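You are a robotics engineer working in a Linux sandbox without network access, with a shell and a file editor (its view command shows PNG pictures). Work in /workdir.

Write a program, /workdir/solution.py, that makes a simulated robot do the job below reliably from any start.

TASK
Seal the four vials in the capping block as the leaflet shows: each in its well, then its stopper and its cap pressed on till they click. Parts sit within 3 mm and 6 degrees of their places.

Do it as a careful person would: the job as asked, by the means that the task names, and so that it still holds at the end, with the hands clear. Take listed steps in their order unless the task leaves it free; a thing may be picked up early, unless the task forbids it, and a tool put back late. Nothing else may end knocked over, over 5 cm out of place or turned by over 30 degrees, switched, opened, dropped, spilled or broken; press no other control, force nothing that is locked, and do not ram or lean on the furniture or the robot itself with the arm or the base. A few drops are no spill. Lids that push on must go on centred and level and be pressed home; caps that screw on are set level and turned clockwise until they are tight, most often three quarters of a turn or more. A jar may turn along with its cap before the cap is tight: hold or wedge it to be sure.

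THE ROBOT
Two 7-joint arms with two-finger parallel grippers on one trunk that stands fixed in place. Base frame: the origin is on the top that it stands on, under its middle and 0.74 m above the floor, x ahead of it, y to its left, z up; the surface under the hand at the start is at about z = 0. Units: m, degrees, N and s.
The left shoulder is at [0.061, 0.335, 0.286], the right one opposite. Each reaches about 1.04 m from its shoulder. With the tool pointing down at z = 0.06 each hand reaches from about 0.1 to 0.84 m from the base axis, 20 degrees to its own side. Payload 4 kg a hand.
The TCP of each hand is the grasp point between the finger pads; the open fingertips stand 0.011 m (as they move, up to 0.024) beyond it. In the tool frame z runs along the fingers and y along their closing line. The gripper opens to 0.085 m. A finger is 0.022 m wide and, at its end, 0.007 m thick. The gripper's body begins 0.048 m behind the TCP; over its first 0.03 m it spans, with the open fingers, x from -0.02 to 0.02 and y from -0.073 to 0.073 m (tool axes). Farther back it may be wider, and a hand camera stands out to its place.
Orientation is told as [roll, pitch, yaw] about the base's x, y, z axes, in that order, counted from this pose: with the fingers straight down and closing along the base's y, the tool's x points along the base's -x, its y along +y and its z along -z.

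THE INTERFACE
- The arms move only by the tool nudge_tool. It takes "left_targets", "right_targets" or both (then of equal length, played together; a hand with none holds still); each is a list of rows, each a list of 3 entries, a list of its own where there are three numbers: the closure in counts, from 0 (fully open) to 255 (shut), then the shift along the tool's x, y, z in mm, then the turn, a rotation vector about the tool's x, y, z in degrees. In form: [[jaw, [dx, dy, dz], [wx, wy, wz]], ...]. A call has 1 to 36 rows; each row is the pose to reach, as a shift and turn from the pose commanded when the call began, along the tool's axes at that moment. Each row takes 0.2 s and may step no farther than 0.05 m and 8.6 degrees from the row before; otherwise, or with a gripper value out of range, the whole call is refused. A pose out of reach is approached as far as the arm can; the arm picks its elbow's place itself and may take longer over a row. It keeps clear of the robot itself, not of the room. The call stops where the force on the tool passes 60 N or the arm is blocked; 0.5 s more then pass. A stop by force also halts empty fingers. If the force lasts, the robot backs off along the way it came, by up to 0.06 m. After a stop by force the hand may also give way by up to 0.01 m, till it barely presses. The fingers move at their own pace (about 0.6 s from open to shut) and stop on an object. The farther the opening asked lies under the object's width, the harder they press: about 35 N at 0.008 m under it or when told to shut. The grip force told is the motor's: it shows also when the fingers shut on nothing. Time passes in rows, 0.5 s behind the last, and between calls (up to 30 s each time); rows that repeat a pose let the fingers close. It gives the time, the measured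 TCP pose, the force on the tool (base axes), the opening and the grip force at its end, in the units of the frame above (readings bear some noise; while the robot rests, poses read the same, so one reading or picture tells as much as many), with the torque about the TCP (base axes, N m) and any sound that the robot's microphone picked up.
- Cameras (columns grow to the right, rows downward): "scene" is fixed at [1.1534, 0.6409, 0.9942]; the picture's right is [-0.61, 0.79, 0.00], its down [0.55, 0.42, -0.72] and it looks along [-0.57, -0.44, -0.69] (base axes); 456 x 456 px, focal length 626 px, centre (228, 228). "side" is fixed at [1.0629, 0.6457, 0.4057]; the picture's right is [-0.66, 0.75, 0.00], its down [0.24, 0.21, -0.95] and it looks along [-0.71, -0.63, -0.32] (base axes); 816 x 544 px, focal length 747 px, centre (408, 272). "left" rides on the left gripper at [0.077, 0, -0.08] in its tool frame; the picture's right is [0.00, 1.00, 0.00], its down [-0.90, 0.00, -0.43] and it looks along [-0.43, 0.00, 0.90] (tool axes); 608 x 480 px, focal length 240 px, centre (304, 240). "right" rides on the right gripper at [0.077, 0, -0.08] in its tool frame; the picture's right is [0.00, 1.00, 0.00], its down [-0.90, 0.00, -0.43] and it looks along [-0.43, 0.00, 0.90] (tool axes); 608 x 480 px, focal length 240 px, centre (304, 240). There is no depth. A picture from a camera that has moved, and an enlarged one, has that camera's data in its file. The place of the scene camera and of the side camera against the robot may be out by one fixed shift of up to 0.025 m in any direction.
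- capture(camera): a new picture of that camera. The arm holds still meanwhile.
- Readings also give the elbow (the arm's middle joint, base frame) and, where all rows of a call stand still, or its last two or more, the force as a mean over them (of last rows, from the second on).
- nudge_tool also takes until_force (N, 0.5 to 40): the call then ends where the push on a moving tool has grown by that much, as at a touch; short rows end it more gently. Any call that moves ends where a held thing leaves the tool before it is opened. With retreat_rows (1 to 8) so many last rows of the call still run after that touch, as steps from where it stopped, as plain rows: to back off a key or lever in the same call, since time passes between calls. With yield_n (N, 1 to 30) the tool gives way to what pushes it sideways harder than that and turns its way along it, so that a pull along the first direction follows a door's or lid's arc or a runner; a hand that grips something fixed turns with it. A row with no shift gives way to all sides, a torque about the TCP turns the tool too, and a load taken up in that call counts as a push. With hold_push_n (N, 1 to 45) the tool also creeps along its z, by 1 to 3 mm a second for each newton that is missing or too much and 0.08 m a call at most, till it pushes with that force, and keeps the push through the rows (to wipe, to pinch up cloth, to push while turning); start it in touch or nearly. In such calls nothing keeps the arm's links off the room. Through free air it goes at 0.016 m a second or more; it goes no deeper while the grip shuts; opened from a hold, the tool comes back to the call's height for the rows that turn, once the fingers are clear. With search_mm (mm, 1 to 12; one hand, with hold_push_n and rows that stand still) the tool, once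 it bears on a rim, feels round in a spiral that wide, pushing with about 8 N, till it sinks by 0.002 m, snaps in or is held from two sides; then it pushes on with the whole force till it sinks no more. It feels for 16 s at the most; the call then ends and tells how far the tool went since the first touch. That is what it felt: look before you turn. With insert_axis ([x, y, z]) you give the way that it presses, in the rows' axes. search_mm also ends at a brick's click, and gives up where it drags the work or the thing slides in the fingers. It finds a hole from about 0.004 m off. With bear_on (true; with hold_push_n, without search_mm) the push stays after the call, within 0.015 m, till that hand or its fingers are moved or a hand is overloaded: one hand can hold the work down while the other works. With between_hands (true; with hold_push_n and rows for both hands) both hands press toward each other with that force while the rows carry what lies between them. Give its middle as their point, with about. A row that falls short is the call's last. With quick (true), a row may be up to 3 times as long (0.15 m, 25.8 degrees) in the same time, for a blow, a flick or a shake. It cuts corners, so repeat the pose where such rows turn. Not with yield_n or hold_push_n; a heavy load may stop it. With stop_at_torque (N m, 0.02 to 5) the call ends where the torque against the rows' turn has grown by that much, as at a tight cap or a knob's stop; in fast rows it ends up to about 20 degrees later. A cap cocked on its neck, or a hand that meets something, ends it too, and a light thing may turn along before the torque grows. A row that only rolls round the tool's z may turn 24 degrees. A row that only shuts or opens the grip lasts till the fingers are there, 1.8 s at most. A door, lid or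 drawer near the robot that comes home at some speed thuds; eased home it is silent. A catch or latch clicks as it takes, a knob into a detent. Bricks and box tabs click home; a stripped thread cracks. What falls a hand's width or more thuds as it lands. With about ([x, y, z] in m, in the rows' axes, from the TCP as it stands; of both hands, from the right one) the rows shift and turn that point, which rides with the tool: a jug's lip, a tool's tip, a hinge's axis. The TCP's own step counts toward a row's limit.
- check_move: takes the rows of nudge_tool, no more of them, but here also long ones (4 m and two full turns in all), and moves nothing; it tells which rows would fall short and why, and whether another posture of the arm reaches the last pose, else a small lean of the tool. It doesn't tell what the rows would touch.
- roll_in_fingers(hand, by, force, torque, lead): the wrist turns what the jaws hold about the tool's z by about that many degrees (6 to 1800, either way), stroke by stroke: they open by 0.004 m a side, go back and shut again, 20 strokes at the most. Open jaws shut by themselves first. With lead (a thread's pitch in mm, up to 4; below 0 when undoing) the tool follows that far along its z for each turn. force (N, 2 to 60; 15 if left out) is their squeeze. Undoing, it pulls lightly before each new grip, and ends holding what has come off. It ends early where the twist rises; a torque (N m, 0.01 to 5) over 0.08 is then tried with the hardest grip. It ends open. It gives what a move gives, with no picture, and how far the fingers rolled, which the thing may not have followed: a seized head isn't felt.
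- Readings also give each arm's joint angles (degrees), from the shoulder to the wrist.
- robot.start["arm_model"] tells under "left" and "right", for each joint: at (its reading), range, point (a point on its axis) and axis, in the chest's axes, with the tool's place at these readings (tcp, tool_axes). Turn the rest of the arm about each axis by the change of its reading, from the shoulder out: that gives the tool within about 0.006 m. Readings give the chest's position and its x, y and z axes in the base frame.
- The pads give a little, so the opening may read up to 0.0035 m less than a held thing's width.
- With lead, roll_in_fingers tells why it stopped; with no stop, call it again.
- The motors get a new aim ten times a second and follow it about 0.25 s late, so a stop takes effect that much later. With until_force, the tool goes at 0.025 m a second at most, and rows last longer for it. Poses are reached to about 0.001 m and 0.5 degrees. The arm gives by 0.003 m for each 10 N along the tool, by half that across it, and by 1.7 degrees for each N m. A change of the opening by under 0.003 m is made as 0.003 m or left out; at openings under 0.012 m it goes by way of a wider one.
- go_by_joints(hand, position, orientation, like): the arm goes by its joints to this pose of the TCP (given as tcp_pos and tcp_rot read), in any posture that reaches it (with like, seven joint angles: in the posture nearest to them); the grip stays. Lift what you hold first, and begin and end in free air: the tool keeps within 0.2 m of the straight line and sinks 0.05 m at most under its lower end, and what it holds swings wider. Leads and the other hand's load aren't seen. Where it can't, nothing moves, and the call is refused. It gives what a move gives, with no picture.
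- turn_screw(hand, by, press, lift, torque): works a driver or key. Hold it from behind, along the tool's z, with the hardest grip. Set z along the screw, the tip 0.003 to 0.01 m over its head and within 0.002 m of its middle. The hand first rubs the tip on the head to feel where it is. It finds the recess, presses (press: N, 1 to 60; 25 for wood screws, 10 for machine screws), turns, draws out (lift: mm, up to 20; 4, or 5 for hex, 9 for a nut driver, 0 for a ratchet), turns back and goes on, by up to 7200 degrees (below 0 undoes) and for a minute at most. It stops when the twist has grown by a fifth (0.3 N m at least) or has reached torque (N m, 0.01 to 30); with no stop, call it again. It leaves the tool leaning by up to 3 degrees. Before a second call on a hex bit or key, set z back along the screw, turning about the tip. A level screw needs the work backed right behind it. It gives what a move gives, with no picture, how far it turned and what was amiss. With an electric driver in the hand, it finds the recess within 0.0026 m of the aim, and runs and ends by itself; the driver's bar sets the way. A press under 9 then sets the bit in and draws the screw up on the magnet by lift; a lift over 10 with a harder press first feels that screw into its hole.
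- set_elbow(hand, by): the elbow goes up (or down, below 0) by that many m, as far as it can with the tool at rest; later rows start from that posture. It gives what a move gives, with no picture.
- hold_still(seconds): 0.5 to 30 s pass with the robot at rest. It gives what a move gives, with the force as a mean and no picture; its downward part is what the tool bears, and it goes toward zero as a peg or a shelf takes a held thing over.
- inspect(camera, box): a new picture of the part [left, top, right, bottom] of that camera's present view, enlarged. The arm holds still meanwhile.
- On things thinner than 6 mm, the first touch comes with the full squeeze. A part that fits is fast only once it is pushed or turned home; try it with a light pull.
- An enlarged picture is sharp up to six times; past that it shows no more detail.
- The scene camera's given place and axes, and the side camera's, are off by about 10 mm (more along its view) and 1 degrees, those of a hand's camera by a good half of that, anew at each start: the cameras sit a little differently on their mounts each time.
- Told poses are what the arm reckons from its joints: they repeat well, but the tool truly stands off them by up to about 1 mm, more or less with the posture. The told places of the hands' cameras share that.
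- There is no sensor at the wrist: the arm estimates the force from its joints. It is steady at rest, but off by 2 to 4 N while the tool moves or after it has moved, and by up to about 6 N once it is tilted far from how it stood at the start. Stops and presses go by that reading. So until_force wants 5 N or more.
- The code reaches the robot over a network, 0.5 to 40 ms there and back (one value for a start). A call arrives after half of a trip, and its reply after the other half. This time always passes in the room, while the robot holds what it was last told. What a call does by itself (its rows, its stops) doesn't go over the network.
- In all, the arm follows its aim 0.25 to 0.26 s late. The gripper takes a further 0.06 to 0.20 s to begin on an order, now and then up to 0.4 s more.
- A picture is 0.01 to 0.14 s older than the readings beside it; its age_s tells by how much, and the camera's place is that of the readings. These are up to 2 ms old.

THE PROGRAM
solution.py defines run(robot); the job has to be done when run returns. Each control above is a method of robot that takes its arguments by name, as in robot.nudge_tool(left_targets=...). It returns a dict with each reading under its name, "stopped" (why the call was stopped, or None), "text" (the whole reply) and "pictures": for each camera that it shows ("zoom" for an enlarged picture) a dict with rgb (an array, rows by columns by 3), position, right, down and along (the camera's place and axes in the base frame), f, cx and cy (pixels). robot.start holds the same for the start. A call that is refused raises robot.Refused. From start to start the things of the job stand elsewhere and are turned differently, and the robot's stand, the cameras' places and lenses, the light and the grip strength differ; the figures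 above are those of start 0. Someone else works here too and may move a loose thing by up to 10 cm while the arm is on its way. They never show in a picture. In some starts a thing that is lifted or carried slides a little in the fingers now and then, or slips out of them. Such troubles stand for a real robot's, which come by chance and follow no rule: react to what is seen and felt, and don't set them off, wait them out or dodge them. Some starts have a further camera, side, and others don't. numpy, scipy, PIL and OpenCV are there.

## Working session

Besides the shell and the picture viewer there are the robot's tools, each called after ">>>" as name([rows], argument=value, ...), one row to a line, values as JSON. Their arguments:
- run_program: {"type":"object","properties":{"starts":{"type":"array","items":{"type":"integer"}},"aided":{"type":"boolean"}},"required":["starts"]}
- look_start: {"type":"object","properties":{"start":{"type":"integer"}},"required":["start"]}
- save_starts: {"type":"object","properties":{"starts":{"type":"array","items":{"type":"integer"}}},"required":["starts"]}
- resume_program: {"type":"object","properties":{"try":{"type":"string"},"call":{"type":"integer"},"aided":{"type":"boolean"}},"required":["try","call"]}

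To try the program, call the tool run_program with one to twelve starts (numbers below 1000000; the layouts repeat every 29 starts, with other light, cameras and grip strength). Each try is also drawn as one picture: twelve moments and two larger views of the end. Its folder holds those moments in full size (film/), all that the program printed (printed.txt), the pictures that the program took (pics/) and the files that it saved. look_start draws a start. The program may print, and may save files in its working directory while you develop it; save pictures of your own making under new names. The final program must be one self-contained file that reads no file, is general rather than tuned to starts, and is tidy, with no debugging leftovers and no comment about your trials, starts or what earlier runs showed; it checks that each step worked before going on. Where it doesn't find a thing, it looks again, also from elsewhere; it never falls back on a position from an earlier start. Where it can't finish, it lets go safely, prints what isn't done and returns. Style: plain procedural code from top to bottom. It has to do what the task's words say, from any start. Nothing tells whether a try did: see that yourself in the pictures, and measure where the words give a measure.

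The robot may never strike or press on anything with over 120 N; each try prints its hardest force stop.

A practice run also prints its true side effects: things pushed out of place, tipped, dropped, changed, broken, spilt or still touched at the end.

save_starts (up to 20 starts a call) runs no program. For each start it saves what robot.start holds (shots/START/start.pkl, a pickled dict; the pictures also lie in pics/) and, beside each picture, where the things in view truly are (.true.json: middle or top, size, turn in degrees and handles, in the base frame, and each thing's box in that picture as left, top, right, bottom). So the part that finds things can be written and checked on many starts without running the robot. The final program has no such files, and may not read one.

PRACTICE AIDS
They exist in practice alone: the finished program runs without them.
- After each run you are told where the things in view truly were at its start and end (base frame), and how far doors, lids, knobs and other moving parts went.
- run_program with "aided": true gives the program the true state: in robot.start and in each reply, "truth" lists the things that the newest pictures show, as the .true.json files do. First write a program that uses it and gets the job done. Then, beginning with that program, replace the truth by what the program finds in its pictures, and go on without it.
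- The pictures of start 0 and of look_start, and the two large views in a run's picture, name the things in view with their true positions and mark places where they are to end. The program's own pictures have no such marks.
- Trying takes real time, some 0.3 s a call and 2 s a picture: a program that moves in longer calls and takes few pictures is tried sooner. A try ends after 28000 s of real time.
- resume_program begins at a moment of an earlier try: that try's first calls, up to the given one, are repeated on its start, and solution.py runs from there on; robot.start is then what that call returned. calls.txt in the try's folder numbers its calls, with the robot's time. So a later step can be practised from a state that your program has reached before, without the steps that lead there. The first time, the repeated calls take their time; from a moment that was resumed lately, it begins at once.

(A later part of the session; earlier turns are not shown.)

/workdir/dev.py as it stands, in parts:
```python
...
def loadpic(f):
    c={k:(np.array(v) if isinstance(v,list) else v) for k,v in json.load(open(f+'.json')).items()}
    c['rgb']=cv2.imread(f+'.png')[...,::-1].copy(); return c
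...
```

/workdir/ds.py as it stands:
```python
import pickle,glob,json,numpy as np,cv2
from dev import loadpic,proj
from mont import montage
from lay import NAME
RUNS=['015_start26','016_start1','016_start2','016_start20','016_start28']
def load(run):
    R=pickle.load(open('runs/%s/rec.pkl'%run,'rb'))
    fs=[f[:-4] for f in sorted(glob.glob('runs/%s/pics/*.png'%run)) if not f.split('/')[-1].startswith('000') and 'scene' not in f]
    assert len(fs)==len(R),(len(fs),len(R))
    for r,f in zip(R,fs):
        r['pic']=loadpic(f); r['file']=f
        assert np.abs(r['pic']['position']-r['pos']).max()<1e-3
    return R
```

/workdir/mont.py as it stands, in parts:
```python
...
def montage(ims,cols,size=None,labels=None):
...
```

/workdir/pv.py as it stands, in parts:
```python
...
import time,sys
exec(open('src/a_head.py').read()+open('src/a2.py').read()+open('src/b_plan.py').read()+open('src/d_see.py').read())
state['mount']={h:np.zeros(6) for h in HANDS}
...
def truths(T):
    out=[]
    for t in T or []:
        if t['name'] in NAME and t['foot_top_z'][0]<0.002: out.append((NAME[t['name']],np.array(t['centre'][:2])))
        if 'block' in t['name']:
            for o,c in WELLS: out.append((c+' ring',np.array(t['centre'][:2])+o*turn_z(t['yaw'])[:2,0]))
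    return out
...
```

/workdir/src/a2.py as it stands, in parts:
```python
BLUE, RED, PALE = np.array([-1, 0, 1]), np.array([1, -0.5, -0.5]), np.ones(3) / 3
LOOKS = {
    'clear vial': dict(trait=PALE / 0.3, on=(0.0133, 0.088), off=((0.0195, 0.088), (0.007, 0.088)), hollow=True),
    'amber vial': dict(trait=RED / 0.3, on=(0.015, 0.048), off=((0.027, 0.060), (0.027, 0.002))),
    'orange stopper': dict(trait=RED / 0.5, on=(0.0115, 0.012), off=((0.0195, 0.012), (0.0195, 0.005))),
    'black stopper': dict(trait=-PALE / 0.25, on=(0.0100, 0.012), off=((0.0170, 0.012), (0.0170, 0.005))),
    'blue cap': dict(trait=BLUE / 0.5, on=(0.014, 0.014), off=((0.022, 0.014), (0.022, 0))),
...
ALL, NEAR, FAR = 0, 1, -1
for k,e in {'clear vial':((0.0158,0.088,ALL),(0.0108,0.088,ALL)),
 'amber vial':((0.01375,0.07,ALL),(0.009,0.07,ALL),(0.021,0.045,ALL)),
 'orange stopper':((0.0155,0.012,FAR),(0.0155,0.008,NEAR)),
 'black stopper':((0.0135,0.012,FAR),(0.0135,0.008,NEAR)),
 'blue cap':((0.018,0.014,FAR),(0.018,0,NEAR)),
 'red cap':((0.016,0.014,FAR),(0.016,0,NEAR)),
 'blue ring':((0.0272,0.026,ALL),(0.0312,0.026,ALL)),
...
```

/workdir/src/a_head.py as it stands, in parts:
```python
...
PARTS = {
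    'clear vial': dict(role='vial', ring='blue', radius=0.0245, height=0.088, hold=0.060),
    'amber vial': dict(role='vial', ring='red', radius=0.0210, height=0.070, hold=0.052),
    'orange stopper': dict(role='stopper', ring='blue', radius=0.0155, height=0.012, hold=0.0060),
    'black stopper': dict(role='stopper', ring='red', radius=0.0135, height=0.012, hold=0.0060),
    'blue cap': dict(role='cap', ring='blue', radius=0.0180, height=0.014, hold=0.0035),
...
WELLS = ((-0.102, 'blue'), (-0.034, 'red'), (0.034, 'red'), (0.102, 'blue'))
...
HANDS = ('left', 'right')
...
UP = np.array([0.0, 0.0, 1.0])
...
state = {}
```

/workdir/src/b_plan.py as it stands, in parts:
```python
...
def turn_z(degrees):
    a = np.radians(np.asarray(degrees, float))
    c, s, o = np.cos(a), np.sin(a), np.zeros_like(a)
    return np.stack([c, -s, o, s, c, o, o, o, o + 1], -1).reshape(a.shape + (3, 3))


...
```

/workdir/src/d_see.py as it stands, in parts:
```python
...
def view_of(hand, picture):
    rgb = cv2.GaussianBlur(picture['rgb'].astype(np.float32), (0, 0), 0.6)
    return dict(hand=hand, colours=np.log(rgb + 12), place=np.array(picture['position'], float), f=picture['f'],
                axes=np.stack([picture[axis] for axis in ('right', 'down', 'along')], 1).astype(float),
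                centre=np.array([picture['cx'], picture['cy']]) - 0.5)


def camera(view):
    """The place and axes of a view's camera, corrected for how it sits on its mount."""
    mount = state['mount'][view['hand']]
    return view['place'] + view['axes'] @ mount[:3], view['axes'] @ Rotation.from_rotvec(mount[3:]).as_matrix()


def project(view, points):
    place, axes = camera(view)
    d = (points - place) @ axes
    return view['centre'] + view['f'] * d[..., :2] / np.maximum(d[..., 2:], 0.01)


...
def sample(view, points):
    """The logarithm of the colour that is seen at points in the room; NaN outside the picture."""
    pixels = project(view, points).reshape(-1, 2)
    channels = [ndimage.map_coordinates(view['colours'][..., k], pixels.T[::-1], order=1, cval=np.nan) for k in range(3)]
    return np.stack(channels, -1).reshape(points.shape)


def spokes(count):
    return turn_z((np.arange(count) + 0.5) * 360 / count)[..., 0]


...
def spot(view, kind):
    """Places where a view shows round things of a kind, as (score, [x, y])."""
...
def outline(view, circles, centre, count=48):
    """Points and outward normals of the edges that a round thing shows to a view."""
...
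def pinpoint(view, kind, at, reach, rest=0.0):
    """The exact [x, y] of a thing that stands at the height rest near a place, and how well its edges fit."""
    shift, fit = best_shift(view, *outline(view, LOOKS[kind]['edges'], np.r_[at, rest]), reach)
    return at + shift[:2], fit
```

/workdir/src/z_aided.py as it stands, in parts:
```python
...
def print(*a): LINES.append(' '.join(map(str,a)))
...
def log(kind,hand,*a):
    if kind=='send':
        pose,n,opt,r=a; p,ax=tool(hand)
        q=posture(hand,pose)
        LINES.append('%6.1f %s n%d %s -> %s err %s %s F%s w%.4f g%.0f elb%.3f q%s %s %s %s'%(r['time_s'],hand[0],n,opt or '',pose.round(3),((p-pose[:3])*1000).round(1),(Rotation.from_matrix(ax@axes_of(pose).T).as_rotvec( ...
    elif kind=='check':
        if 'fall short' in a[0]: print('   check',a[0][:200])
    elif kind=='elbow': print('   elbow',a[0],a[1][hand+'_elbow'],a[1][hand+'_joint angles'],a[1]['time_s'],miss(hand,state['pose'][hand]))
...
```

View /workdir/v/c.png

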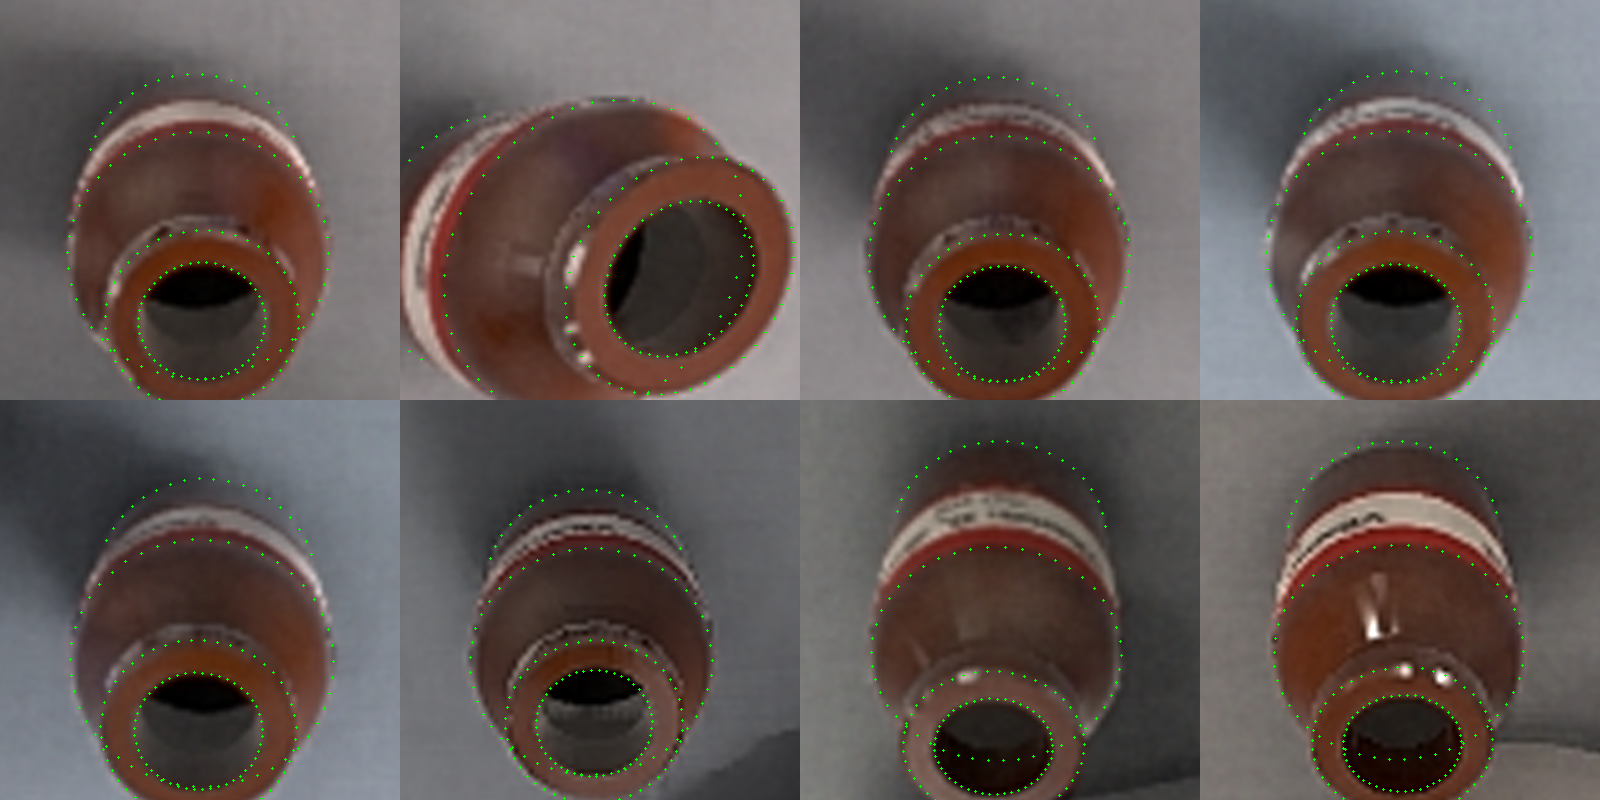

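```bash
cd /workdir && python3 - <<'E'
s=open('src/a2.py').read()
s=s.replace("((0.0158,0.088,ALL)","((0.016,0.088,ALL)").replace("(0.021,0.045,ALL)","(0.0208,0.045,FAR)").replace("0.0155,0.0","0.0151,0.0").replace("0.0135,0.0","0.0131,0.0").replace("0.018,0","0.0173,0").replace("((0.016,0.014,FAR),(0.016,0,NEAR))","((0.0152,0.014,FAR),(0.0152,0,NEAR))").replace("0.0272,","0.0274,").replace("0.0312,","0.0313,").replace("0.0237,","0.024,")
open('src/a2.py','w').write(s)
E
cat > p2.py <<'E'
from pv import *
M=pickle.load(open('mounts.pkl','rb'))
rows=[]; vis=[]
def do(v,T,tol,src):
    for k in LOOKS:
        L=LOOKS[k]; z=L['on'][1]
        for s,xy in spot(v,k):
            if s<0.5 or (k=='black stopper' and s<0.8): continue
            u=project(v,np.r_[xy,z])
            if not(5<u[0]<603 and 5<u[1]<475): continue
            p,fit=pinpoint(v,k,xy,0.004)
            d=[(np.hypot(*(c-p)),kk) for kk,c in T]; 
            lab=any(dd<tol and kk==k for dd,kk in d); near=min(d)[1] if d and min(d)[0]<0.06 else '-'
            on=sample(v,np.r_[p,z]+L['on'][0]*spokes(16)*(0.8 if not L.get('hollow') else 1))
            mid=sample(v,np.r_[p,L['edges'][0][1]]+0.004*spokes(8))
            R=PARTS[k]['radius'] if k in PARTS else 0.03
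            P,N=outline(v,((R+0.008,0,NEAR),(R+0.008,PARTS[k]['height']*0.8 if k in PARTS else z,FAR)),np.r_[p,0],24)
            out=sample(v,P)
            rows.append(dict(k=k,lab=lab,near=near,s=s,fit=fit,on=on,mid=mid,out=out,u=u,src=src,p=p,dist=np.linalg.norm(camera(v)[0]-np.r_[p,z])))
        for kk,c in T:
            if kk==k: vis.append((k,src,project(v,np.r_[c,z]),np.linalg.norm(camera(v)[0]-np.r_[c,z]),c))
for run in RUNS:
    R=load(run); state['mount']=dict(M[run])
    for i,r in enumerate(R):
        if r['tag'] in('survey','calib','pick'): do(view_of(r['hand'],r['pic']),truths(r['truth']),0.007,r['file'])
state['mount']={h:np.zeros(6) for h in HANDS}
for d in sorted(glob.glob('shots/*')):
    for h in HANDS:
        f=d+'/pics/000_'+h
        do(view_of(h,loadpic(f)),truths(json.load(open(f+'.true.json'))['things']),0.025,f)
pickle.dump((rows,vis),open('cands.pkl','wb')); print(len(rows))
E
time python3 p2.py
cat > p3.py <<'E'
from pv import *
import warnings; warnings.simplefilter('ignore')
rows,vis=pickle.load(open('cands.pkl','rb'))
def feats(r):
    on=np.nanmedian(r['on'],0); out=np.nanmedian(r['out'],0); mid=np.nanmedian(r['mid'],0)
    e=np.exp(on)
    return dict(s=r['s'],fit=r['fit'],onblue=on@BLUE,onred=on@RED,hue=(e[1]-e[2])/max(e[0]-e[2],1),onlum=on@PALE,onstd=np.nanstd(r['on']@PALE),
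      outlum=out@PALE,outblue=out@BLUE,outstd=np.nanstd(r['out']@PALE),rel=(on-out)@PALE,relR=(on-out)[0],midrel=(mid-on)@PALE,midred=mid@RED)
if __name__=='__main__':
  for k in LOOKS:
    P=[feats(r) for r in rows if r['k']==k and r['lab']]; N=[feats(r) for r in rows if r['k']==k and not r['lab']]
    print(k,len(P),len(N))
    print('   '+'; '.join('%s %s'%(f,' '.join('%.2f'%x for x in np.nanpercentile([p[f] for p in P],[2,10,50,90,98]))) for f in P[0]))
E
python3 p3.py
```

```text
24694
clear vial 142 16
   s 0.62 0.76 0.84 0.88 0.91; fit 0.57 0.64 0.73 0.79 0.81; onblue -0.07 -0.07 -0.02 0.06 0.07; onred -0.07 -0.05 0.00 0.04 0.05; hue -5.11 -3.25 0.85 3.06 5.07; onlum 5.08 5.21 5.34 5.47 5.56; onstd 0.01 0.01 0.02 0.05 0.07; outlum 4.48 4.62 4.82 5.00 5.07; outblue -0.06 -0.05 0.01 0.12 0.13; outstd 0.08 0.11 0.19 0.27 0.36; rel 0.39 0.43 0.53 0.63 0.74; relR 0.40 0.44 0.54 0.64 0.75; midrel -1.42 -1.24 -0.87 -0.43 -0.35; midred -0.26 -0.17 -0.02 0.07 0.15
amber vial 175 15661
   s 0.85 0.92 0.97 0.99 1.00; fit 0.23 0.49 0.62 0.69 0.72; onblue -0.70 -0.65 -0.48 -0.36 -0.27; onred 0.26 0.32 0.41 0.54 0.61; hue 0.10 0.16 0.24 0.30 0.33; onlum 3.94 4.02 4.18 4.36 4.44; onstd 0.09 0.13 0.22 0.34 0.41; outlum 4.46 4.53 4.78 5.00 5.12; outblue -0.10 -0.06 0.02 0.12 0.16; outstd 0.06 0.11 0.21 0.40 0.57; rel -0.85 -0.79 -0.58 -0.41 -0.22; relR -0.60 -0.51 -0.28 -0.11 0.02; midrel -1.62 -1.45 -0.90 -0.19 -0.04; midred 0.03 0.09 0.31 0.75 0.88
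orange stopper 230 1236
   s 0.84 0.99 1.00 1.00 1.00; fit 0.47 0.53 0.59 0.65 0.67; onblue -1.35 -1.31 -1.19 -1.05 -0.92; onred 0.71 0.82 0.92 1.00 1.02; hue 0.29 0.30 0.32 0.34 0.36; onlum 4.23 4.38 4.67 4.87 4.97; onstd 0.01 0.01 0.01 0.02 0.07; outlum 4.27 4.42 4.78 4.98 5.07; outblue -0.11 -0.05 0.03 0.11 0.12; outstd 0.04 0.06 0.10 0.23 0.54; rel -0.18 -0.16 -0.11 -0.03 0.07; relR 0.36 0.44 0.50 0.60 0.70; midrel -0.05 -0.04 -0.02 -0.00 0.00; midred 0.73 0.84 0.93 1.01 1.04
black stopper 194 3964
   s 0.82 0.93 0.99 1.00 1.00; fit 0.44 0.65 0.72 0.78 0.79; onblue -0.11 -0.09 -0.02 0.07 0.10; onred -0.06 -0.03 0.02 0.08 0.10; hue -5.45 -4.38 -1.02 0.26 0.35; onlum 3.82 3.93 4.13 4.32 4.42; onstd 0.01 0.01 0.02 0.03 0.14; outlum 4.52 4.60 4.81 4.97 5.04; outblue -0.06 -0.04 0.03 0.11 0.14; outstd 0.03 0.05 0.08 0.17 0.35; rel -0.79 -0.76 -0.67 -0.56 -0.53; relR -0.76 -0.72 -0.63 -0.53 -0.50; midrel -0.15 -0.04 -0.02 0.01 0.01; midred -0.05 -0.03 0.03 0.08 0.10
blue cap 206 850
   s 0.77 0.93 1.00 1.00 1.00; fit 0.41 0.50 0.58 0.66 0.68; onblue 0.58 0.84 0.99 1.13 1.19; onred -0.87 -0.82 -0.71 -0.59 -0.38; hue -99.82 -88.26 -73.65 -57.88 -50.16; onlum 4.33 4.43 4.63 4.81 4.91; onstd 0.01 0.01 0.02 0.05 0.08; outlum 4.50 4.55 4.76 4.97 5.04; outblue -0.04 -0.03 0.05 0.12 0.14; outstd 0.03 0.05 0.11 0.21 0.28; rel -0.26 -0.23 -0.16 -0.01 0.07; relR -0.79 -0.73 -0.59 -0.43 -0.21; midrel -0.02 -0.01 0.00 0.01 0.02; midred -0.87 -0.82 -0.71 -0.59 -0.37
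red cap 195 1485
   s 0.75 0.97 1.00 1.00 1.00; fit 0.44 0.58 0.65 0.71 0.74; onblue -1.31 -1.25 -1.13 -0.79 -0.51; onred 0.48 0.80 1.10 1.19 1.23; hue -0.00 0.02 0.05 0.06 0.07; onlum 4.20 4.32 4.49 4.69 5.02; onstd 0.01 0.01 0.02 0.06 0.12; outlum 4.44 4.55 4.77 4.93 5.02; outblue -0.06 -0.05 0.02 0.10 0.11; outstd 0.03 0.05 0.10 0.17 0.44; rel -0.40 -0.37 -0.29 -0.06 0.19; relR 0.36 0.41 0.46 0.53 0.58; midrel -0.02 -0.01 0.00 0.01 0.02; midred 0.45 0.80 1.11 1.21 1.24
blue ring 172 0
   s 0.52 0.59 0.74 0.85 0.88; fit 0.48 0.54 0.65 0.72 0.73; onblue 0.28 0.37 0.63 0.88 0.98; onred -0.68 -0.60 -0.42 -0.22 -0.15; hue -84.46 -73.23 -54.61 -37.88 -27.48; onlum 4.41 4.49 4.72 4.90 5.01; onstd 0.01 0.02 0.05 0.14 0.25; outlum 4.51 4.78 5.07 5.31 5.45; outblue -0.14 -0.11 -0.03 0.03 0.05; outstd 0.08 0.12 0.33 0.53 0.61; rel -0.62 -0.51 -0.34 -0.15 0.03; relR -0.93 -0.85 -0.67 -0.40 -0.22; midrel -0.51 -0.19 0.07 0.33 0.46; midred -0.05 -0.02 0.04 0.09 0.11
red ring 167 1
   s 0.52 0.59 0.75 0.82 0.84; fit 0.52 0.58 0.68 0.73 0.75; onblue -1.12 -1.00 -0.73 -0.45 -0.35; onred 0.34 0.45 0.71 0.96 1.07; hue -0.09 -0.03 0.04 0.07 0.09; onlum 4.28 4.40 4.65 4.86 5.02; onstd 0.02 0.03 0.05 0.12 0.21; outlum 4.72 4.84 5.08 5.32 5.49; outblue -0.14 -0.11 -0.03 0.05 0.09; outstd 0.09 0.13 0.31 0.55 0.62; rel -0.65 -0.58 -0.43 -0.26 -0.13; relR -0.27 -0.19 0.03 0.20 0.28; midrel -0.64 -0.41 0.01 0.30 0.41; midred -0.04 -0.01 0.04 0.09 0.11
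real	4m17.847s
user	4m22.127s
sys	0m2.371s
```

```bash
cd /workdir && cat > p4.py <<'E'
from p3 import *
def ok(k,f):
    if k=='clear vial': return f['s']>0.65 and 0.3<f['rel']<0.9 and f['onstd']<0.1
    if k=='amber vial': return f['s']>0.85 and 0.2<f['onred']<0.7 and -1.05<f['rel']<-0.2 and 0.08<f['hue']<0.36 and f['fit']>0.45 and abs(f['outblue'])<0.22
    if k=='orange stopper': return f['s']>0.85 and f['onred']>0.55 and 0.22<f['hue']<0.42 and -0.35<f['rel']<0.25 and f['onstd']<0.1
    if k=='black stopper': return f['s']>0.85 and abs(f['onred'])<0.16 and -0.9<f['rel']<-0.35 and f['onstd']<0.1 and f['fit']>0.55 and f['outstd']<0.3
    if k=='blue cap': return f['s']>0.85 and f['onred']<-0.3 and -0.45<f['rel']<0.3 and f['onstd']<0.12
    if k=='red cap': return f['s']>0.85 and f['onred']>0.35 and f['hue']<0.15 and -0.55<f['rel']<0.3 and f['onstd']<0.14
    return f['s']>0.5
ims=[];labs=[]
for k in LOOKS:
    P=[r for r in rows if r['k']==k and r['lab']]; N=[r for r in rows if r['k']==k and not r['lab'] and ok(k,feats(r))]
    print(k,'kept',sum(ok(k,feats(r)) for r in P),'of',len(P),'false',len(N))
    for r in N[::max(1,len(N)//14)][:16]:
        im=cv2.copyMakeBorder(cv2.imread(r['src']+'.png'),50,50,50,50,0); u=r['u'].astype(int)
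        im=cv2.resize(im[u[1]+10:u[1]+90,u[0]+10:u[0]+90],(160,160)); cv2.circle(im,(80,80),2,(0,255,0),-1); ims.append(im); labs.append('%s %.2f %.2f'%(k[:8],r['s'],r['fit']))
cv2.imwrite('v/c.png',montage(ims,10,size=(160,160),labels=labs))
E
python3 p4.py
```

```text
clear vial kept 138 of 142 false 14
amber vial kept 155 of 175 false 22
orange stopper kept 224 of 230 false 1
black stopper kept 180 of 194 false 15
blue cap kept 192 of 206 false 6
red cap kept 184 of 195 false 2
blue ring kept 172 of 172 false 0
red ring kept 167 of 167 false 1
```

View /workdir/v/c.png

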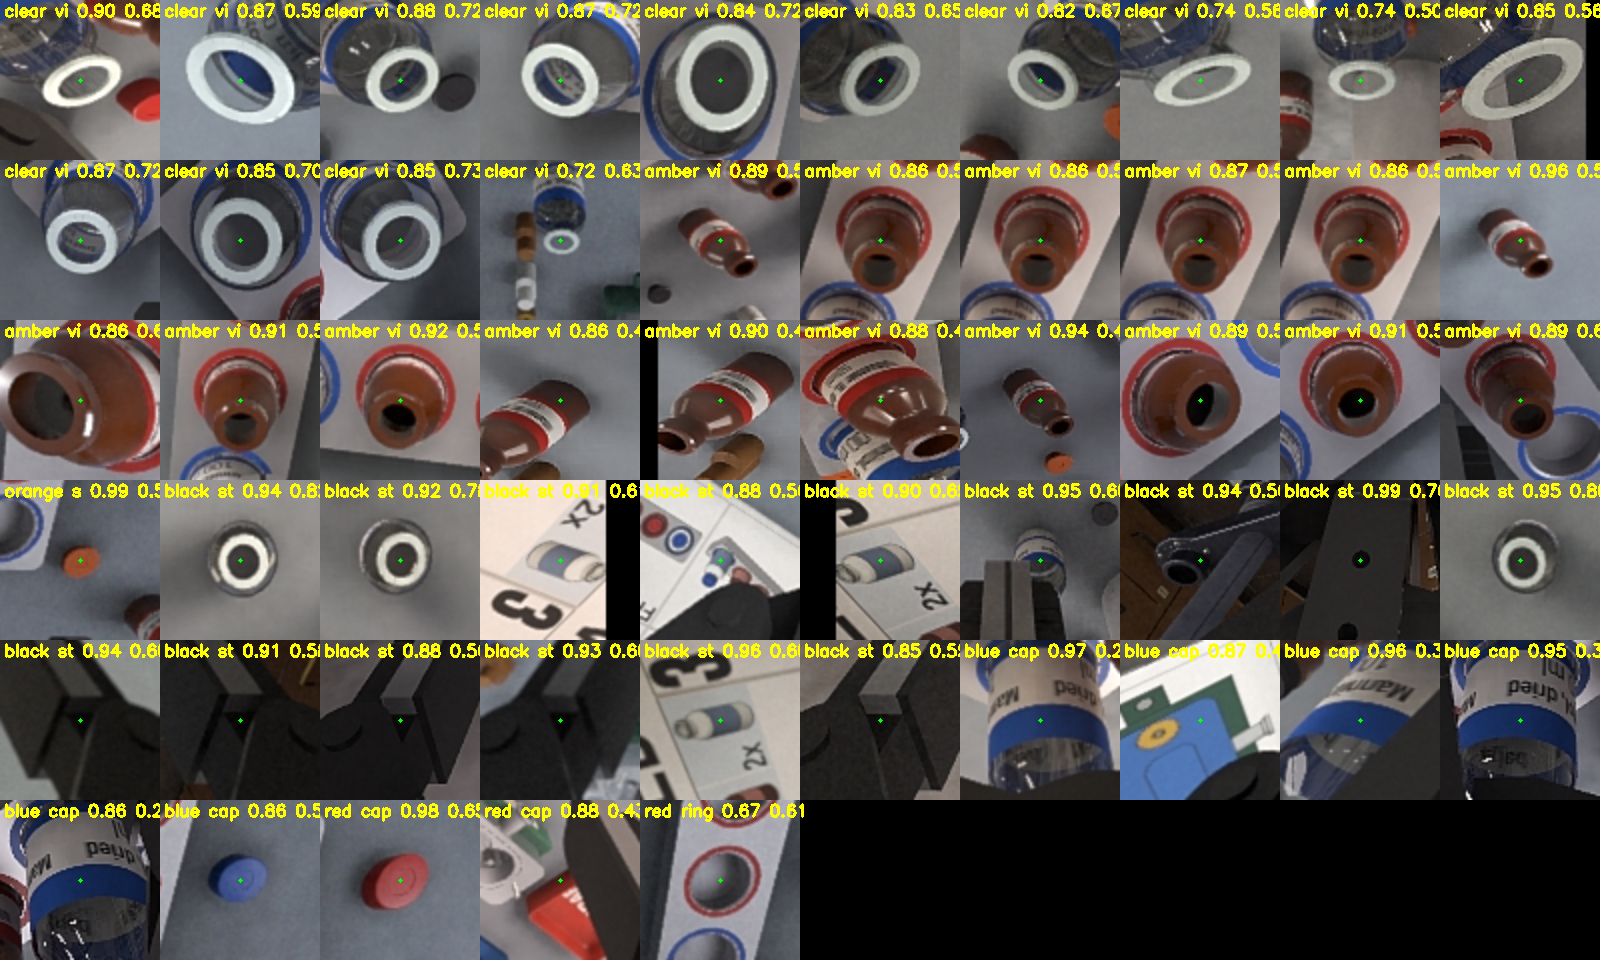

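```bash
cd /workdir && cat > src/a2.py <<'E'

# ---------------------------------------------------------------- how things look
# trait: the mix of log colours in which a thing stands out; on, off: circles (radius, z) on it and beside it;
# edges: circles (radius, z, half) where its outline is sharp; red, hue, shade: the ranges of its colour.

BLUE, RED, PALE = np.array([-1, 0, 1]), np.array([1, -0.5, -0.5]), np.ones(3) / 3
ALL, NEAR, FAR = 0, 1, -1
ANY = (-np.inf, np.inf)
LOOKS = {
    'clear vial': dict(trait=PALE / 0.3, on=(0.0133, 0.088), off=((0.0195, 0.088), (0.007, 0.088)), hollow=True,
                       edges=((0.016, 0.088, ALL), (0.0108, 0.088, ALL)),
                       red=(-0.2, 0.2), hue=ANY, shade=(0.25, 1.0), mottle=0.15),
    'amber vial': dict(trait=RED / 0.3, on=(0.015, 0.048), off=((0.027, 0.060), (0.027, 0.002)),
                       edges=((0.01375, 0.070, ALL), (0.009, 0.070, ALL), (0.0208, 0.045, FAR)),
                       red=(0.18, 0.72), hue=(0.05, 0.38), shade=(-1.1, -0.15), mottle=0.6),
    'orange stopper': dict(trait=RED / 0.5, on=(0.0115, 0.012), off=((0.0195, 0.012), (0.0195, 0.005)),
                           edges=((0.0151, 0.012, FAR), (0.0151, 0.008, NEAR)),
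                           red=(0.5, 1.3), hue=(0.2, 0.42), shade=(-0.35, 0.3), mottle=0.12),
    'black stopper': dict(trait=-PALE / 0.25, on=(0.0100, 0.012), off=((0.0170, 0.012), (0.0170, 0.005)),
                          edges=((0.0131, 0.012, FAR), (0.0131, 0.008, NEAR)),
                          red=(-0.17, 0.17), hue=ANY, shade=(-0.95, -0.3), mottle=0.1),
    'blue cap': dict(trait=BLUE / 0.5, on=(0.014, 0.014), off=((0.022, 0.014), (0.022, 0)),
                     edges=((0.0173, 0.014, FAR), (0.0173, 0, NEAR)),
                     red=(-1.2, -0.25), hue=ANY, shade=(-0.45, 0.4), mottle=0.15),
    'red cap': dict(trait=RED / 0.5, on=(0.012, 0.014), off=((0.020, 0.014), (0.020, 0)),
                    edges=((0.0152, 0.014, FAR), (0.0152, 0, NEAR)),
                    red=(0.3, 1.6), hue=(-0.15, 0.15), shade=(-0.55, 0.4), mottle=0.15),
    'blue ring': dict(trait=BLUE / 0.3, on=(0.0292, 0.026), off=((0.0345, 0.026), (0.023, 0.026)), hollow=True,
                      edges=((0.0274, 0.026, ALL), (0.0313, 0.026, ALL)), red=ANY, hue=ANY, shade=ANY, mottle=1),
    'red ring': dict(trait=RED / 0.3, on=(0.0257, 0.026), off=((0.031, 0.026), (0.020, 0.026)), hollow=True,
                     edges=((0.0240, 0.026, ALL), (0.0277, 0.026, ALL)), red=ANY, hue=ANY, shade=ANY, mottle=1),
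}
E
cat > src/d_see.py <<'E'


# ---------------------------------------------------------------- seeing

def view_of(hand, picture):
    rgb = cv2.GaussianBlur(picture['rgb'].astype(np.float32), (0, 0), 0.6)
    return dict(hand=hand, colours=np.log(rgb + 12), place=np.array(picture['position'], float), f=picture['f'],
                axes=np.stack([picture[axis] for axis in ('right', 'down', 'along')], 1).astype(float),
                centre=np.array([picture['cx'], picture['cy']]) - 0.5)


def camera(view):
    """The place, axes and focal length of a view's camera, corrected for how it sits on its mount."""
    mount = state['mount'][view['hand']]
    return (view['place'] + view['axes'] @ mount[:3], view['axes'] @ cv2.Rodrigues(mount[3:6])[0],
            view['f'] * (1 + mount[6]))


def project(view, points):
    place, axes, f = camera(view)
    d = (points - place) @ axes
    return view['centre'] + f * d[..., :2] / np.maximum(d[..., 2:], 0.01)


def on_level(view, pixel, z):
    """Where the ray through a pixel meets a level plane."""
    place, axes, f = camera(view)
    ray = axes @ np.r_[(pixel - view['centre']) / f, 1]
    return place[:2] + ray[:2] * (z - place[2]) / ray[2]


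def in_sight(view, points):
    """Whether points lie in the picture, and not in the wedge that the gripper fills."""
    u, v = np.moveaxis((project(view, points) - view['centre']) / view['centre'], -1, 0)
    return (np.abs(u) < 0.97) & (v > -0.96) & (v < 0.17 + 0.55 * np.abs(u))


def sample(view, points):
    """The log colours that are seen at points in the room."""
    pixels = project(view, points).reshape(-1, 2).T[::-1]
    channels = [ndimage.map_coordinates(view['colours'][..., k], pixels, order=1, mode='nearest') for k in range(3)]
    return np.stack(channels, -1).reshape(points.shape)


def spokes(count):
    return turn_z((np.arange(count) + 0.5) * 360 / count)[..., 0]


def outline(view, circles, centre, count=48):
    """Points and outward normals of the edges that a round thing shows to a view."""
    points, normals = [], []
    for radius, z, half in circles:
        ring = centre + radius * spokes(count) + z * UP
        shown = np.sign(np.sum((camera(view)[0] - ring) * spokes(count), 1)) != -half
        points.append(ring[shown])
        normals.append(spokes(count)[shown])
    return np.concatenate(points), np.concatenate(normals)


def edge_strength(view, points, normals):
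    """How strongly the colour changes across each point of an outline, from 0 to 1."""
    across = 0.7 * normals * np.linalg.norm(points - view['place'], axis=-1, keepdims=True) / view['f']
    change = np.linalg.norm(sample(view, points + across) - sample(view, points - across), axis=-1)
    return change / (change + 0.3)


def best_shift(view, points, normals, reach, ways=np.eye(3)[:2]):
    """The shift along two ways that lays an outline best on the edges in a view, and how well it then lies."""
    shift, step = np.zeros(3), min(reach / 3, 0.6 * np.linalg.norm(points[0] - view['place']) / view['f'])
    for _ in range(3):
        ticks = np.arange(-np.ceil(reach / step), np.ceil(reach / step) + 1) * step
        shifts = shift + np.stack(np.meshgrid(ticks, ticks), -1).reshape(-1, 2) @ ways
        fit = edge_strength(view, points + shifts[:, None], normals).mean(1)
        shift, reach, step = shifts[fit.argmax()], step, step / 3
    return shift, fit.max()


def pinpoint(view, kind, at, reach, rest=0.0):
    """The exact [x, y] of a thing that stands at the height rest near a place, and how well its edges fit."""
    shift, fit = best_shift(view, *outline(view, LOOKS[kind]['edges'], np.r_[at, rest]), reach)
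    return at + shift[:2], fit


def round_patches(view, look):
    """The places on the bench where a view shows a round patch of a look's size and trait."""
    place, axes, f = camera(view)
    cell, size = max(place[2], 0.2) / 220, 640
    corner = place[:2] + 0.25 * place[2] * axes[:2, 2] / np.hypot(*axes[:2, 2]) - size * cell / 2
    lens = np.array([[f, 0, view['centre'][0]], [0, f, view['centre'][1]], [0, 0, 1]])
    trait, pad = view['colours'] @ look['trait'].astype(np.float32), int(0.04 / cell) + 1
    rings = []
    for radius, z in (look['on'], *look['off']):
        plane = np.stack([[0, cell, 0], [cell, 0, 0], np.r_[corner, z] - place], 1)
        plan = cv2.warpPerspective(trait, lens @ axes.T @ plane, (size, size), borderMode=cv2.BORDER_REPLICATE,
                                   flags=cv2.INTER_LINEAR | cv2.WARP_INVERSE_MAP)
        offsets = np.rint(radius * spokes(16)[:, :2] / cell).astype(int) + pad
        rings.append([plan[i:size - 2 * pad + i, j:size - 2 * pad + j] for i, j in offsets])
    beside, least = (np.maximum, 0.5) if look.get('hollow') else (np.minimum, 0.84)
    score = sum(np.clip(on - beside(a, b), -1, 1) for on, a, b in zip(*rings)) / 16
    score = cv2.GaussianBlur(score, (0, 0), 0.0015 / cell)
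    peaks = np.argwhere((score > least) & (score == ndimage.maximum_filter(score, int(0.03 / cell))))
    return corner + (peaks + pad) * cell


def has_colours(view, kind, at, rest=0.0):
    """Whether what stands at a place is coloured as a kind of thing, against a plain ground."""
    look, centre = LOOKS[kind], np.r_[at, rest]
    radius, z = look['on']
    on = sample(view, centre + z * UP + radius * (1 if look.get('hollow') else 0.75) * spokes(16))
    wide = max(circle[0] for circle in look['edges']) + 0.012
    around = np.median(sample(view, outline(view, ((wide, 0, NEAR), (wide, z, FAR)), centre, 24)[0]), 0)
    colour = np.median(on, 0)
    r, g, b = np.exp(colour)
    found = dict(red=colour @ RED, hue=(g - b) / max(r - b, 1), shade=(colour - around) @ PALE)
    return (all(look[name][0] < value < look[name][1] for name, value in found.items())
            and np.std(on @ PALE) < look['mottle'] and abs(around @ BLUE) < 0.25 and around @ PALE > 3.9)


def spot(view, kinds):
    """Sightings of things of these kinds that stand on the bench."""
    sightings = []
    for kind in kinds:
        z, found = LOOKS[kind]['edges'][0][1], []
        for at in round_patches(view, LOOKS[kind]):
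            if in_sight(view, np.r_[at, z]) and has_colours(view, kind, at):
                at, fit = pinpoint(view, kind, at, 0.012 if kind == 'amber vial' else 0.005)
                if fit > 0.42 and has_colours(view, kind, at) and all(np.hypot(*(at - a)) > 0.02 for a in found):
                    found.append(at)
                    blur = 0.0003 + 0.002 * np.sum((np.r_[at, z] - view['place']) ** 2) / (view['place'][2] - z)
                    sightings.append(dict(view=view, kind=kind, z=z, pixel=project(view, np.r_[at, z]), blur=blur))
    return sightings


def places_of(sightings):
    """Where each sighting puts its thing, and their weighted mean."""
    places = np.array([on_level(s['view'], s['pixel'], s['z']) for s in sightings])
    return places, np.average(places, 0, [s['blur'] ** -2 for s in sightings])


def gather(sightings, tolerance):
    """Sightings grouped by the thing that they show, the best attested first."""
    groups = []
    for sighting in sorted(sightings, key=lambda s: s['blur']):
        at = places_of([sighting])[1]
        fitting = [g for g in groups if g['kind'] == sighting['kind'] and np.hypot(*(g['at'] - at)) < tolerance
                   and all(s['view'] is not sighting['view'] for s in g['seen'])]
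        if not fitting:
            groups.append(dict(kind=sighting['kind'], at=at, seen=[]))
        group = min(fitting or groups[-1:], key=lambda g: np.hypot(*(g['at'] - at)))
        group['seen'].append(sighting)
        group['at'] = places_of(group['seen'])[1]
    return sorted(groups, key=lambda g: -sum(s['blur'] ** -0.5 for s in g['seen']))


def block_among(groups):
    """The [x, y, yaw] of the block that fits the rings best, and which group is which well's ring."""
    rings, best = [g for g in groups if g['kind'].endswith('ring')], (None, {})
    for a, b in itertools.permutations(rings, 2):
        along = (b['at'] - a['at']) / max(np.hypot(*(b['at'] - a['at'])), 1e-6)
        for offset, _ in WELLS[:2]:
            centre = a['at'] - offset * along
            wells = {index: g for index, (x, ring) in enumerate(WELLS) for g in rings[::-1]
                     if g['kind'] == ring + ' ring' and np.hypot(*(centre + x * along - g['at'])) < 0.012}
            if len(wells) > 1 and sum(len(g['seen']) for g in wells.values()) > sum(len(g['seen']) for g in best[1].values()):
                along, centre = np.polyfit([WELLS[index][0] for index in wells], [g['at'] for g in wells.values()], 1)
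                best = np.r_[centre, np.degrees(np.arctan2(along[1], along[0]))], wells
                along = along / np.hypot(*along)
    return best


def calibrate(hands, sightings, tolerances):
    """Find how the cameras of these hands sit, so that their views agree and the wells lie their pitch apart."""
    for tolerance in tolerances:
        groups = gather([s for s in sightings if s['view']['hand'] in hands], tolerance)
        wells = block_among(groups)[1]

        def misfit(mounts):
            state['mount'].update(zip(hands, mounts.reshape(-1, 7) * MOUNT_PLAY))
            errors = [mounts]
            for group in groups:
                places, group['at'] = places_of(group['seen'])
                errors += [(place - group['at']) / s['blur'] * 2 for place, s in zip(places, group['seen'])]
            errors += [[(np.hypot(*(wells[i]['at'] - wells[j]['at'])) - abs(WELLS[i][0] - WELLS[j][0])) / 0.0003]
                       for i, j in itertools.combinations(wells, 2)]
            return np.concatenate(errors)

        start = np.concatenate([state['mount'][hand] / MOUNT_PLAY for hand in hands])
        misfit(least_squares(misfit, start, loss='soft_l1', max_nfev=25).x)
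E
sed -i 's/^LOOK_OFFSET.*/&\nMOUNT_PLAY = np.array([0.007, 0.007, 0.012, 0.012, 0.012, 0.012, 0.006])/' src/a_head.py
sed -i "s/state\['mount'\]={h:np.zeros(6)/state['mount']={h:np.zeros(7)/" pv.py
cat > p5.py <<'E'
from pv import *
M={}
for run in sys.argv[1:] or RUNS:
    R=load(run); state['mount']={h:np.zeros(7) for h in HANDS}; t0=time.time()
    S=[s for r in R if r['tag']=='survey' for s in spot(view_of(r['hand'],r['pic']),LOOKS)]
    t1=time.time(); calibrate(HANDS,S,(0.035,0.015,0.008)); t2=time.time()
    G=gather(S,0.008); T=[t for r in R[:12] for t in truths(r['truth'])]
    print(run,len(S),'%.1fs %.1fs'%(t1-t0,t2-t1),block_among(G)[0])
    o=[]
    for k in LOOKS:
        o.append(k+' '+' '.join('%d:%.1f'%(len(g['seen']),1000*min(np.hypot(*(c-g['at'])) for kk,c in T if kk==k)) for g in G if g['kind']==k))
    print('  ','; '.join(o))
    for h in HANDS:
        m0=state['mount'][h].copy()
        C=[s for r in R if r['tag']=='calib' and r['hand']==h and not sum(r['done']) for s in spot(view_of(h,r['pic']),LOOKS)]
        if C: calibrate((h,),S+C,(0.008,0.005))
        for m in (m0,state['mount'][h]): print('  ',h,len(C),m[:3]*1000,np.degrees(m[3:6]),round(m[6],4))
    M[run]=dict(state['mount'])
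pickle.dump(M,open('mounts7.pkl','wb'))
E
python3 p5.py
```

```text
015_start26 141 4.0s 1.1s [  0.201  -0.026 -90.04 ]
   clear vial 9:0.3 6:1.3; amber vial 8:1.1 6:0.8 1:46.7 1:48.3; orange stopper 10:1.1 7:1.3; black stopper 8:1.9 6:1.3 1:151.7 1:75.7 1:298.1 1:350.8 1:570.4 1:455.3 1:71.1 1:672.6 1:537.1 1:542.4; blue cap 9:1.6 9:0.6; red cap 12:0.8 5:0.8; blue ring 9:1.0 9:0.9; red ring 9:0.7 7:0.8
   left 0 [-1.402  1.05   2.479] [-0.345  0.283  0.7  ] 0.0002
   left 0 [-1.402  1.05   2.479] [-0.345  0.283  0.7  ] 0.0002
   right 47 [-4.294 -2.437  3.957] [0.535 0.64  0.062] -0.0015
   right 47 [-4.024 -2.234  3.539] [ 0.564  0.636 -0.007] 0.0006
016_start1 119 4.0s 0.9s [0.363 0.098 1.997]
   clear vial 4:1.6 2:1.7; amber vial 8:0.2 4:3.0; orange stopper 9:1.4 7:1.6; black stopper 9:1.2 9:1.9 1:306.2 1:412.0 1:248.0; blue cap 10:0.8 7:1.2; red cap 9:1.3 7:1.3; blue ring 9:0.5 7:0.5; red ring 8:0.4 7:0.5
   left 44 [ 3.021 -3.741  4.577] [ 0.109 -0.101 -0.365] -0.0004
   left 44 [ 3.059 -3.81   3.627] [ 0.085 -0.137 -0.255] 0.0012
   right 0 [-6.018  1.999 -0.203] [-0.033  0.479  0.249] -0.0007
   right 0 [-6.018  1.999 -0.203] [-0.033  0.479  0.249] -0.0007
016_start2 122 3.8s 0.8s [   0.134    0.034 -100.31 ]
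   clear vial 6:2.4 3:4.9; amber vial 8:1.3 6:3.2; orange stopper 10:2.0 9:2.1; black stopper 8:2.2 6:2.3 3:87.5 1:355.5 1:621.8 1:243.6 1:694.7; blue cap 9:1.4 8:0.8; red cap 9:2.0 9:1.7; blue ring 7:1.6 5:2.5; red ring 7:1.6 5:2.0
   left 0 [-1.459 -4.667 -5.723] [ 0.631  0.169 -0.655] 0.0017
   left 0 [-1.459 -4.667 -5.723] [ 0.631  0.169 -0.655] 0.0017
   right 41 [ -6.081  -1.271 -17.485] [ 0.404  0.112 -0.998] 0.0017
   right 41 [ -5.883  -0.555 -17.022] [ 0.504  0.015 -0.753] 0.0019
016_start20 88 3.9s 0.9s [  0.237  -0.431 -89.677]
   clear vial 8:0.9 6:1.0; amber vial 6:1.5 6:1.4; orange stopper 8:0.7 3:3.0; black stopper 10:1.0 2:3.2 1:117.0 1:408.7 1:339.1 1:308.0 1:353.4 1:342.5 1:297.3 1:102.4 1:616.5 1:132.6; blue cap 5:1.0 2:1.6; red cap 4:0.5 1:770.5; blue ring 7:0.8 2:1.1; red ring 4:0.7 4:1.0
   left 38 [-6.137 -3.438 -7.009] [ 0.044 -0.142  0.21 ] -0.0008
   left 38 [-6.242 -2.701 -8.045] [ 0.138 -0.142  0.297] -0.0002
   right 0 [ 0.684 -3.535 -7.652] [-0.433 -0.118 -0.681] 0.002
   right 0 [ 0.684 -3.535 -7.652] [-0.433 -0.118 -0.681] 0.002
016_start28 125 5.2s 0.8s [ 0.127  0.112 99.981]
   clear vial 9:0.5 3:0.6; amber vial 8:0.9 5:0.7 1:794.7; orange stopper 12:0.8 8:0.8; black stopper 10:0.9 7:1.9 1:194.0 1:802.3; blue cap 9:0.6 8:1.8; red cap 10:0.6 8:1.8; blue ring 7:0.5 5:0.5; red ring 7:0.3 6:0.6
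   left 0 [-5.397  6.551  3.411] [0.031 0.372 0.148] -0.001
   left 0 [-5.397  6.551  3.411] [0.031 0.372 0.148] -0.001
   right 32 [-4.86   0.618 -0.758] [ 0.321  0.49  -0.201] 0.0017
   right 32 [-4.898  1.001 -1.179] [ 0.343  0.464 -0.121] 0.0006
```

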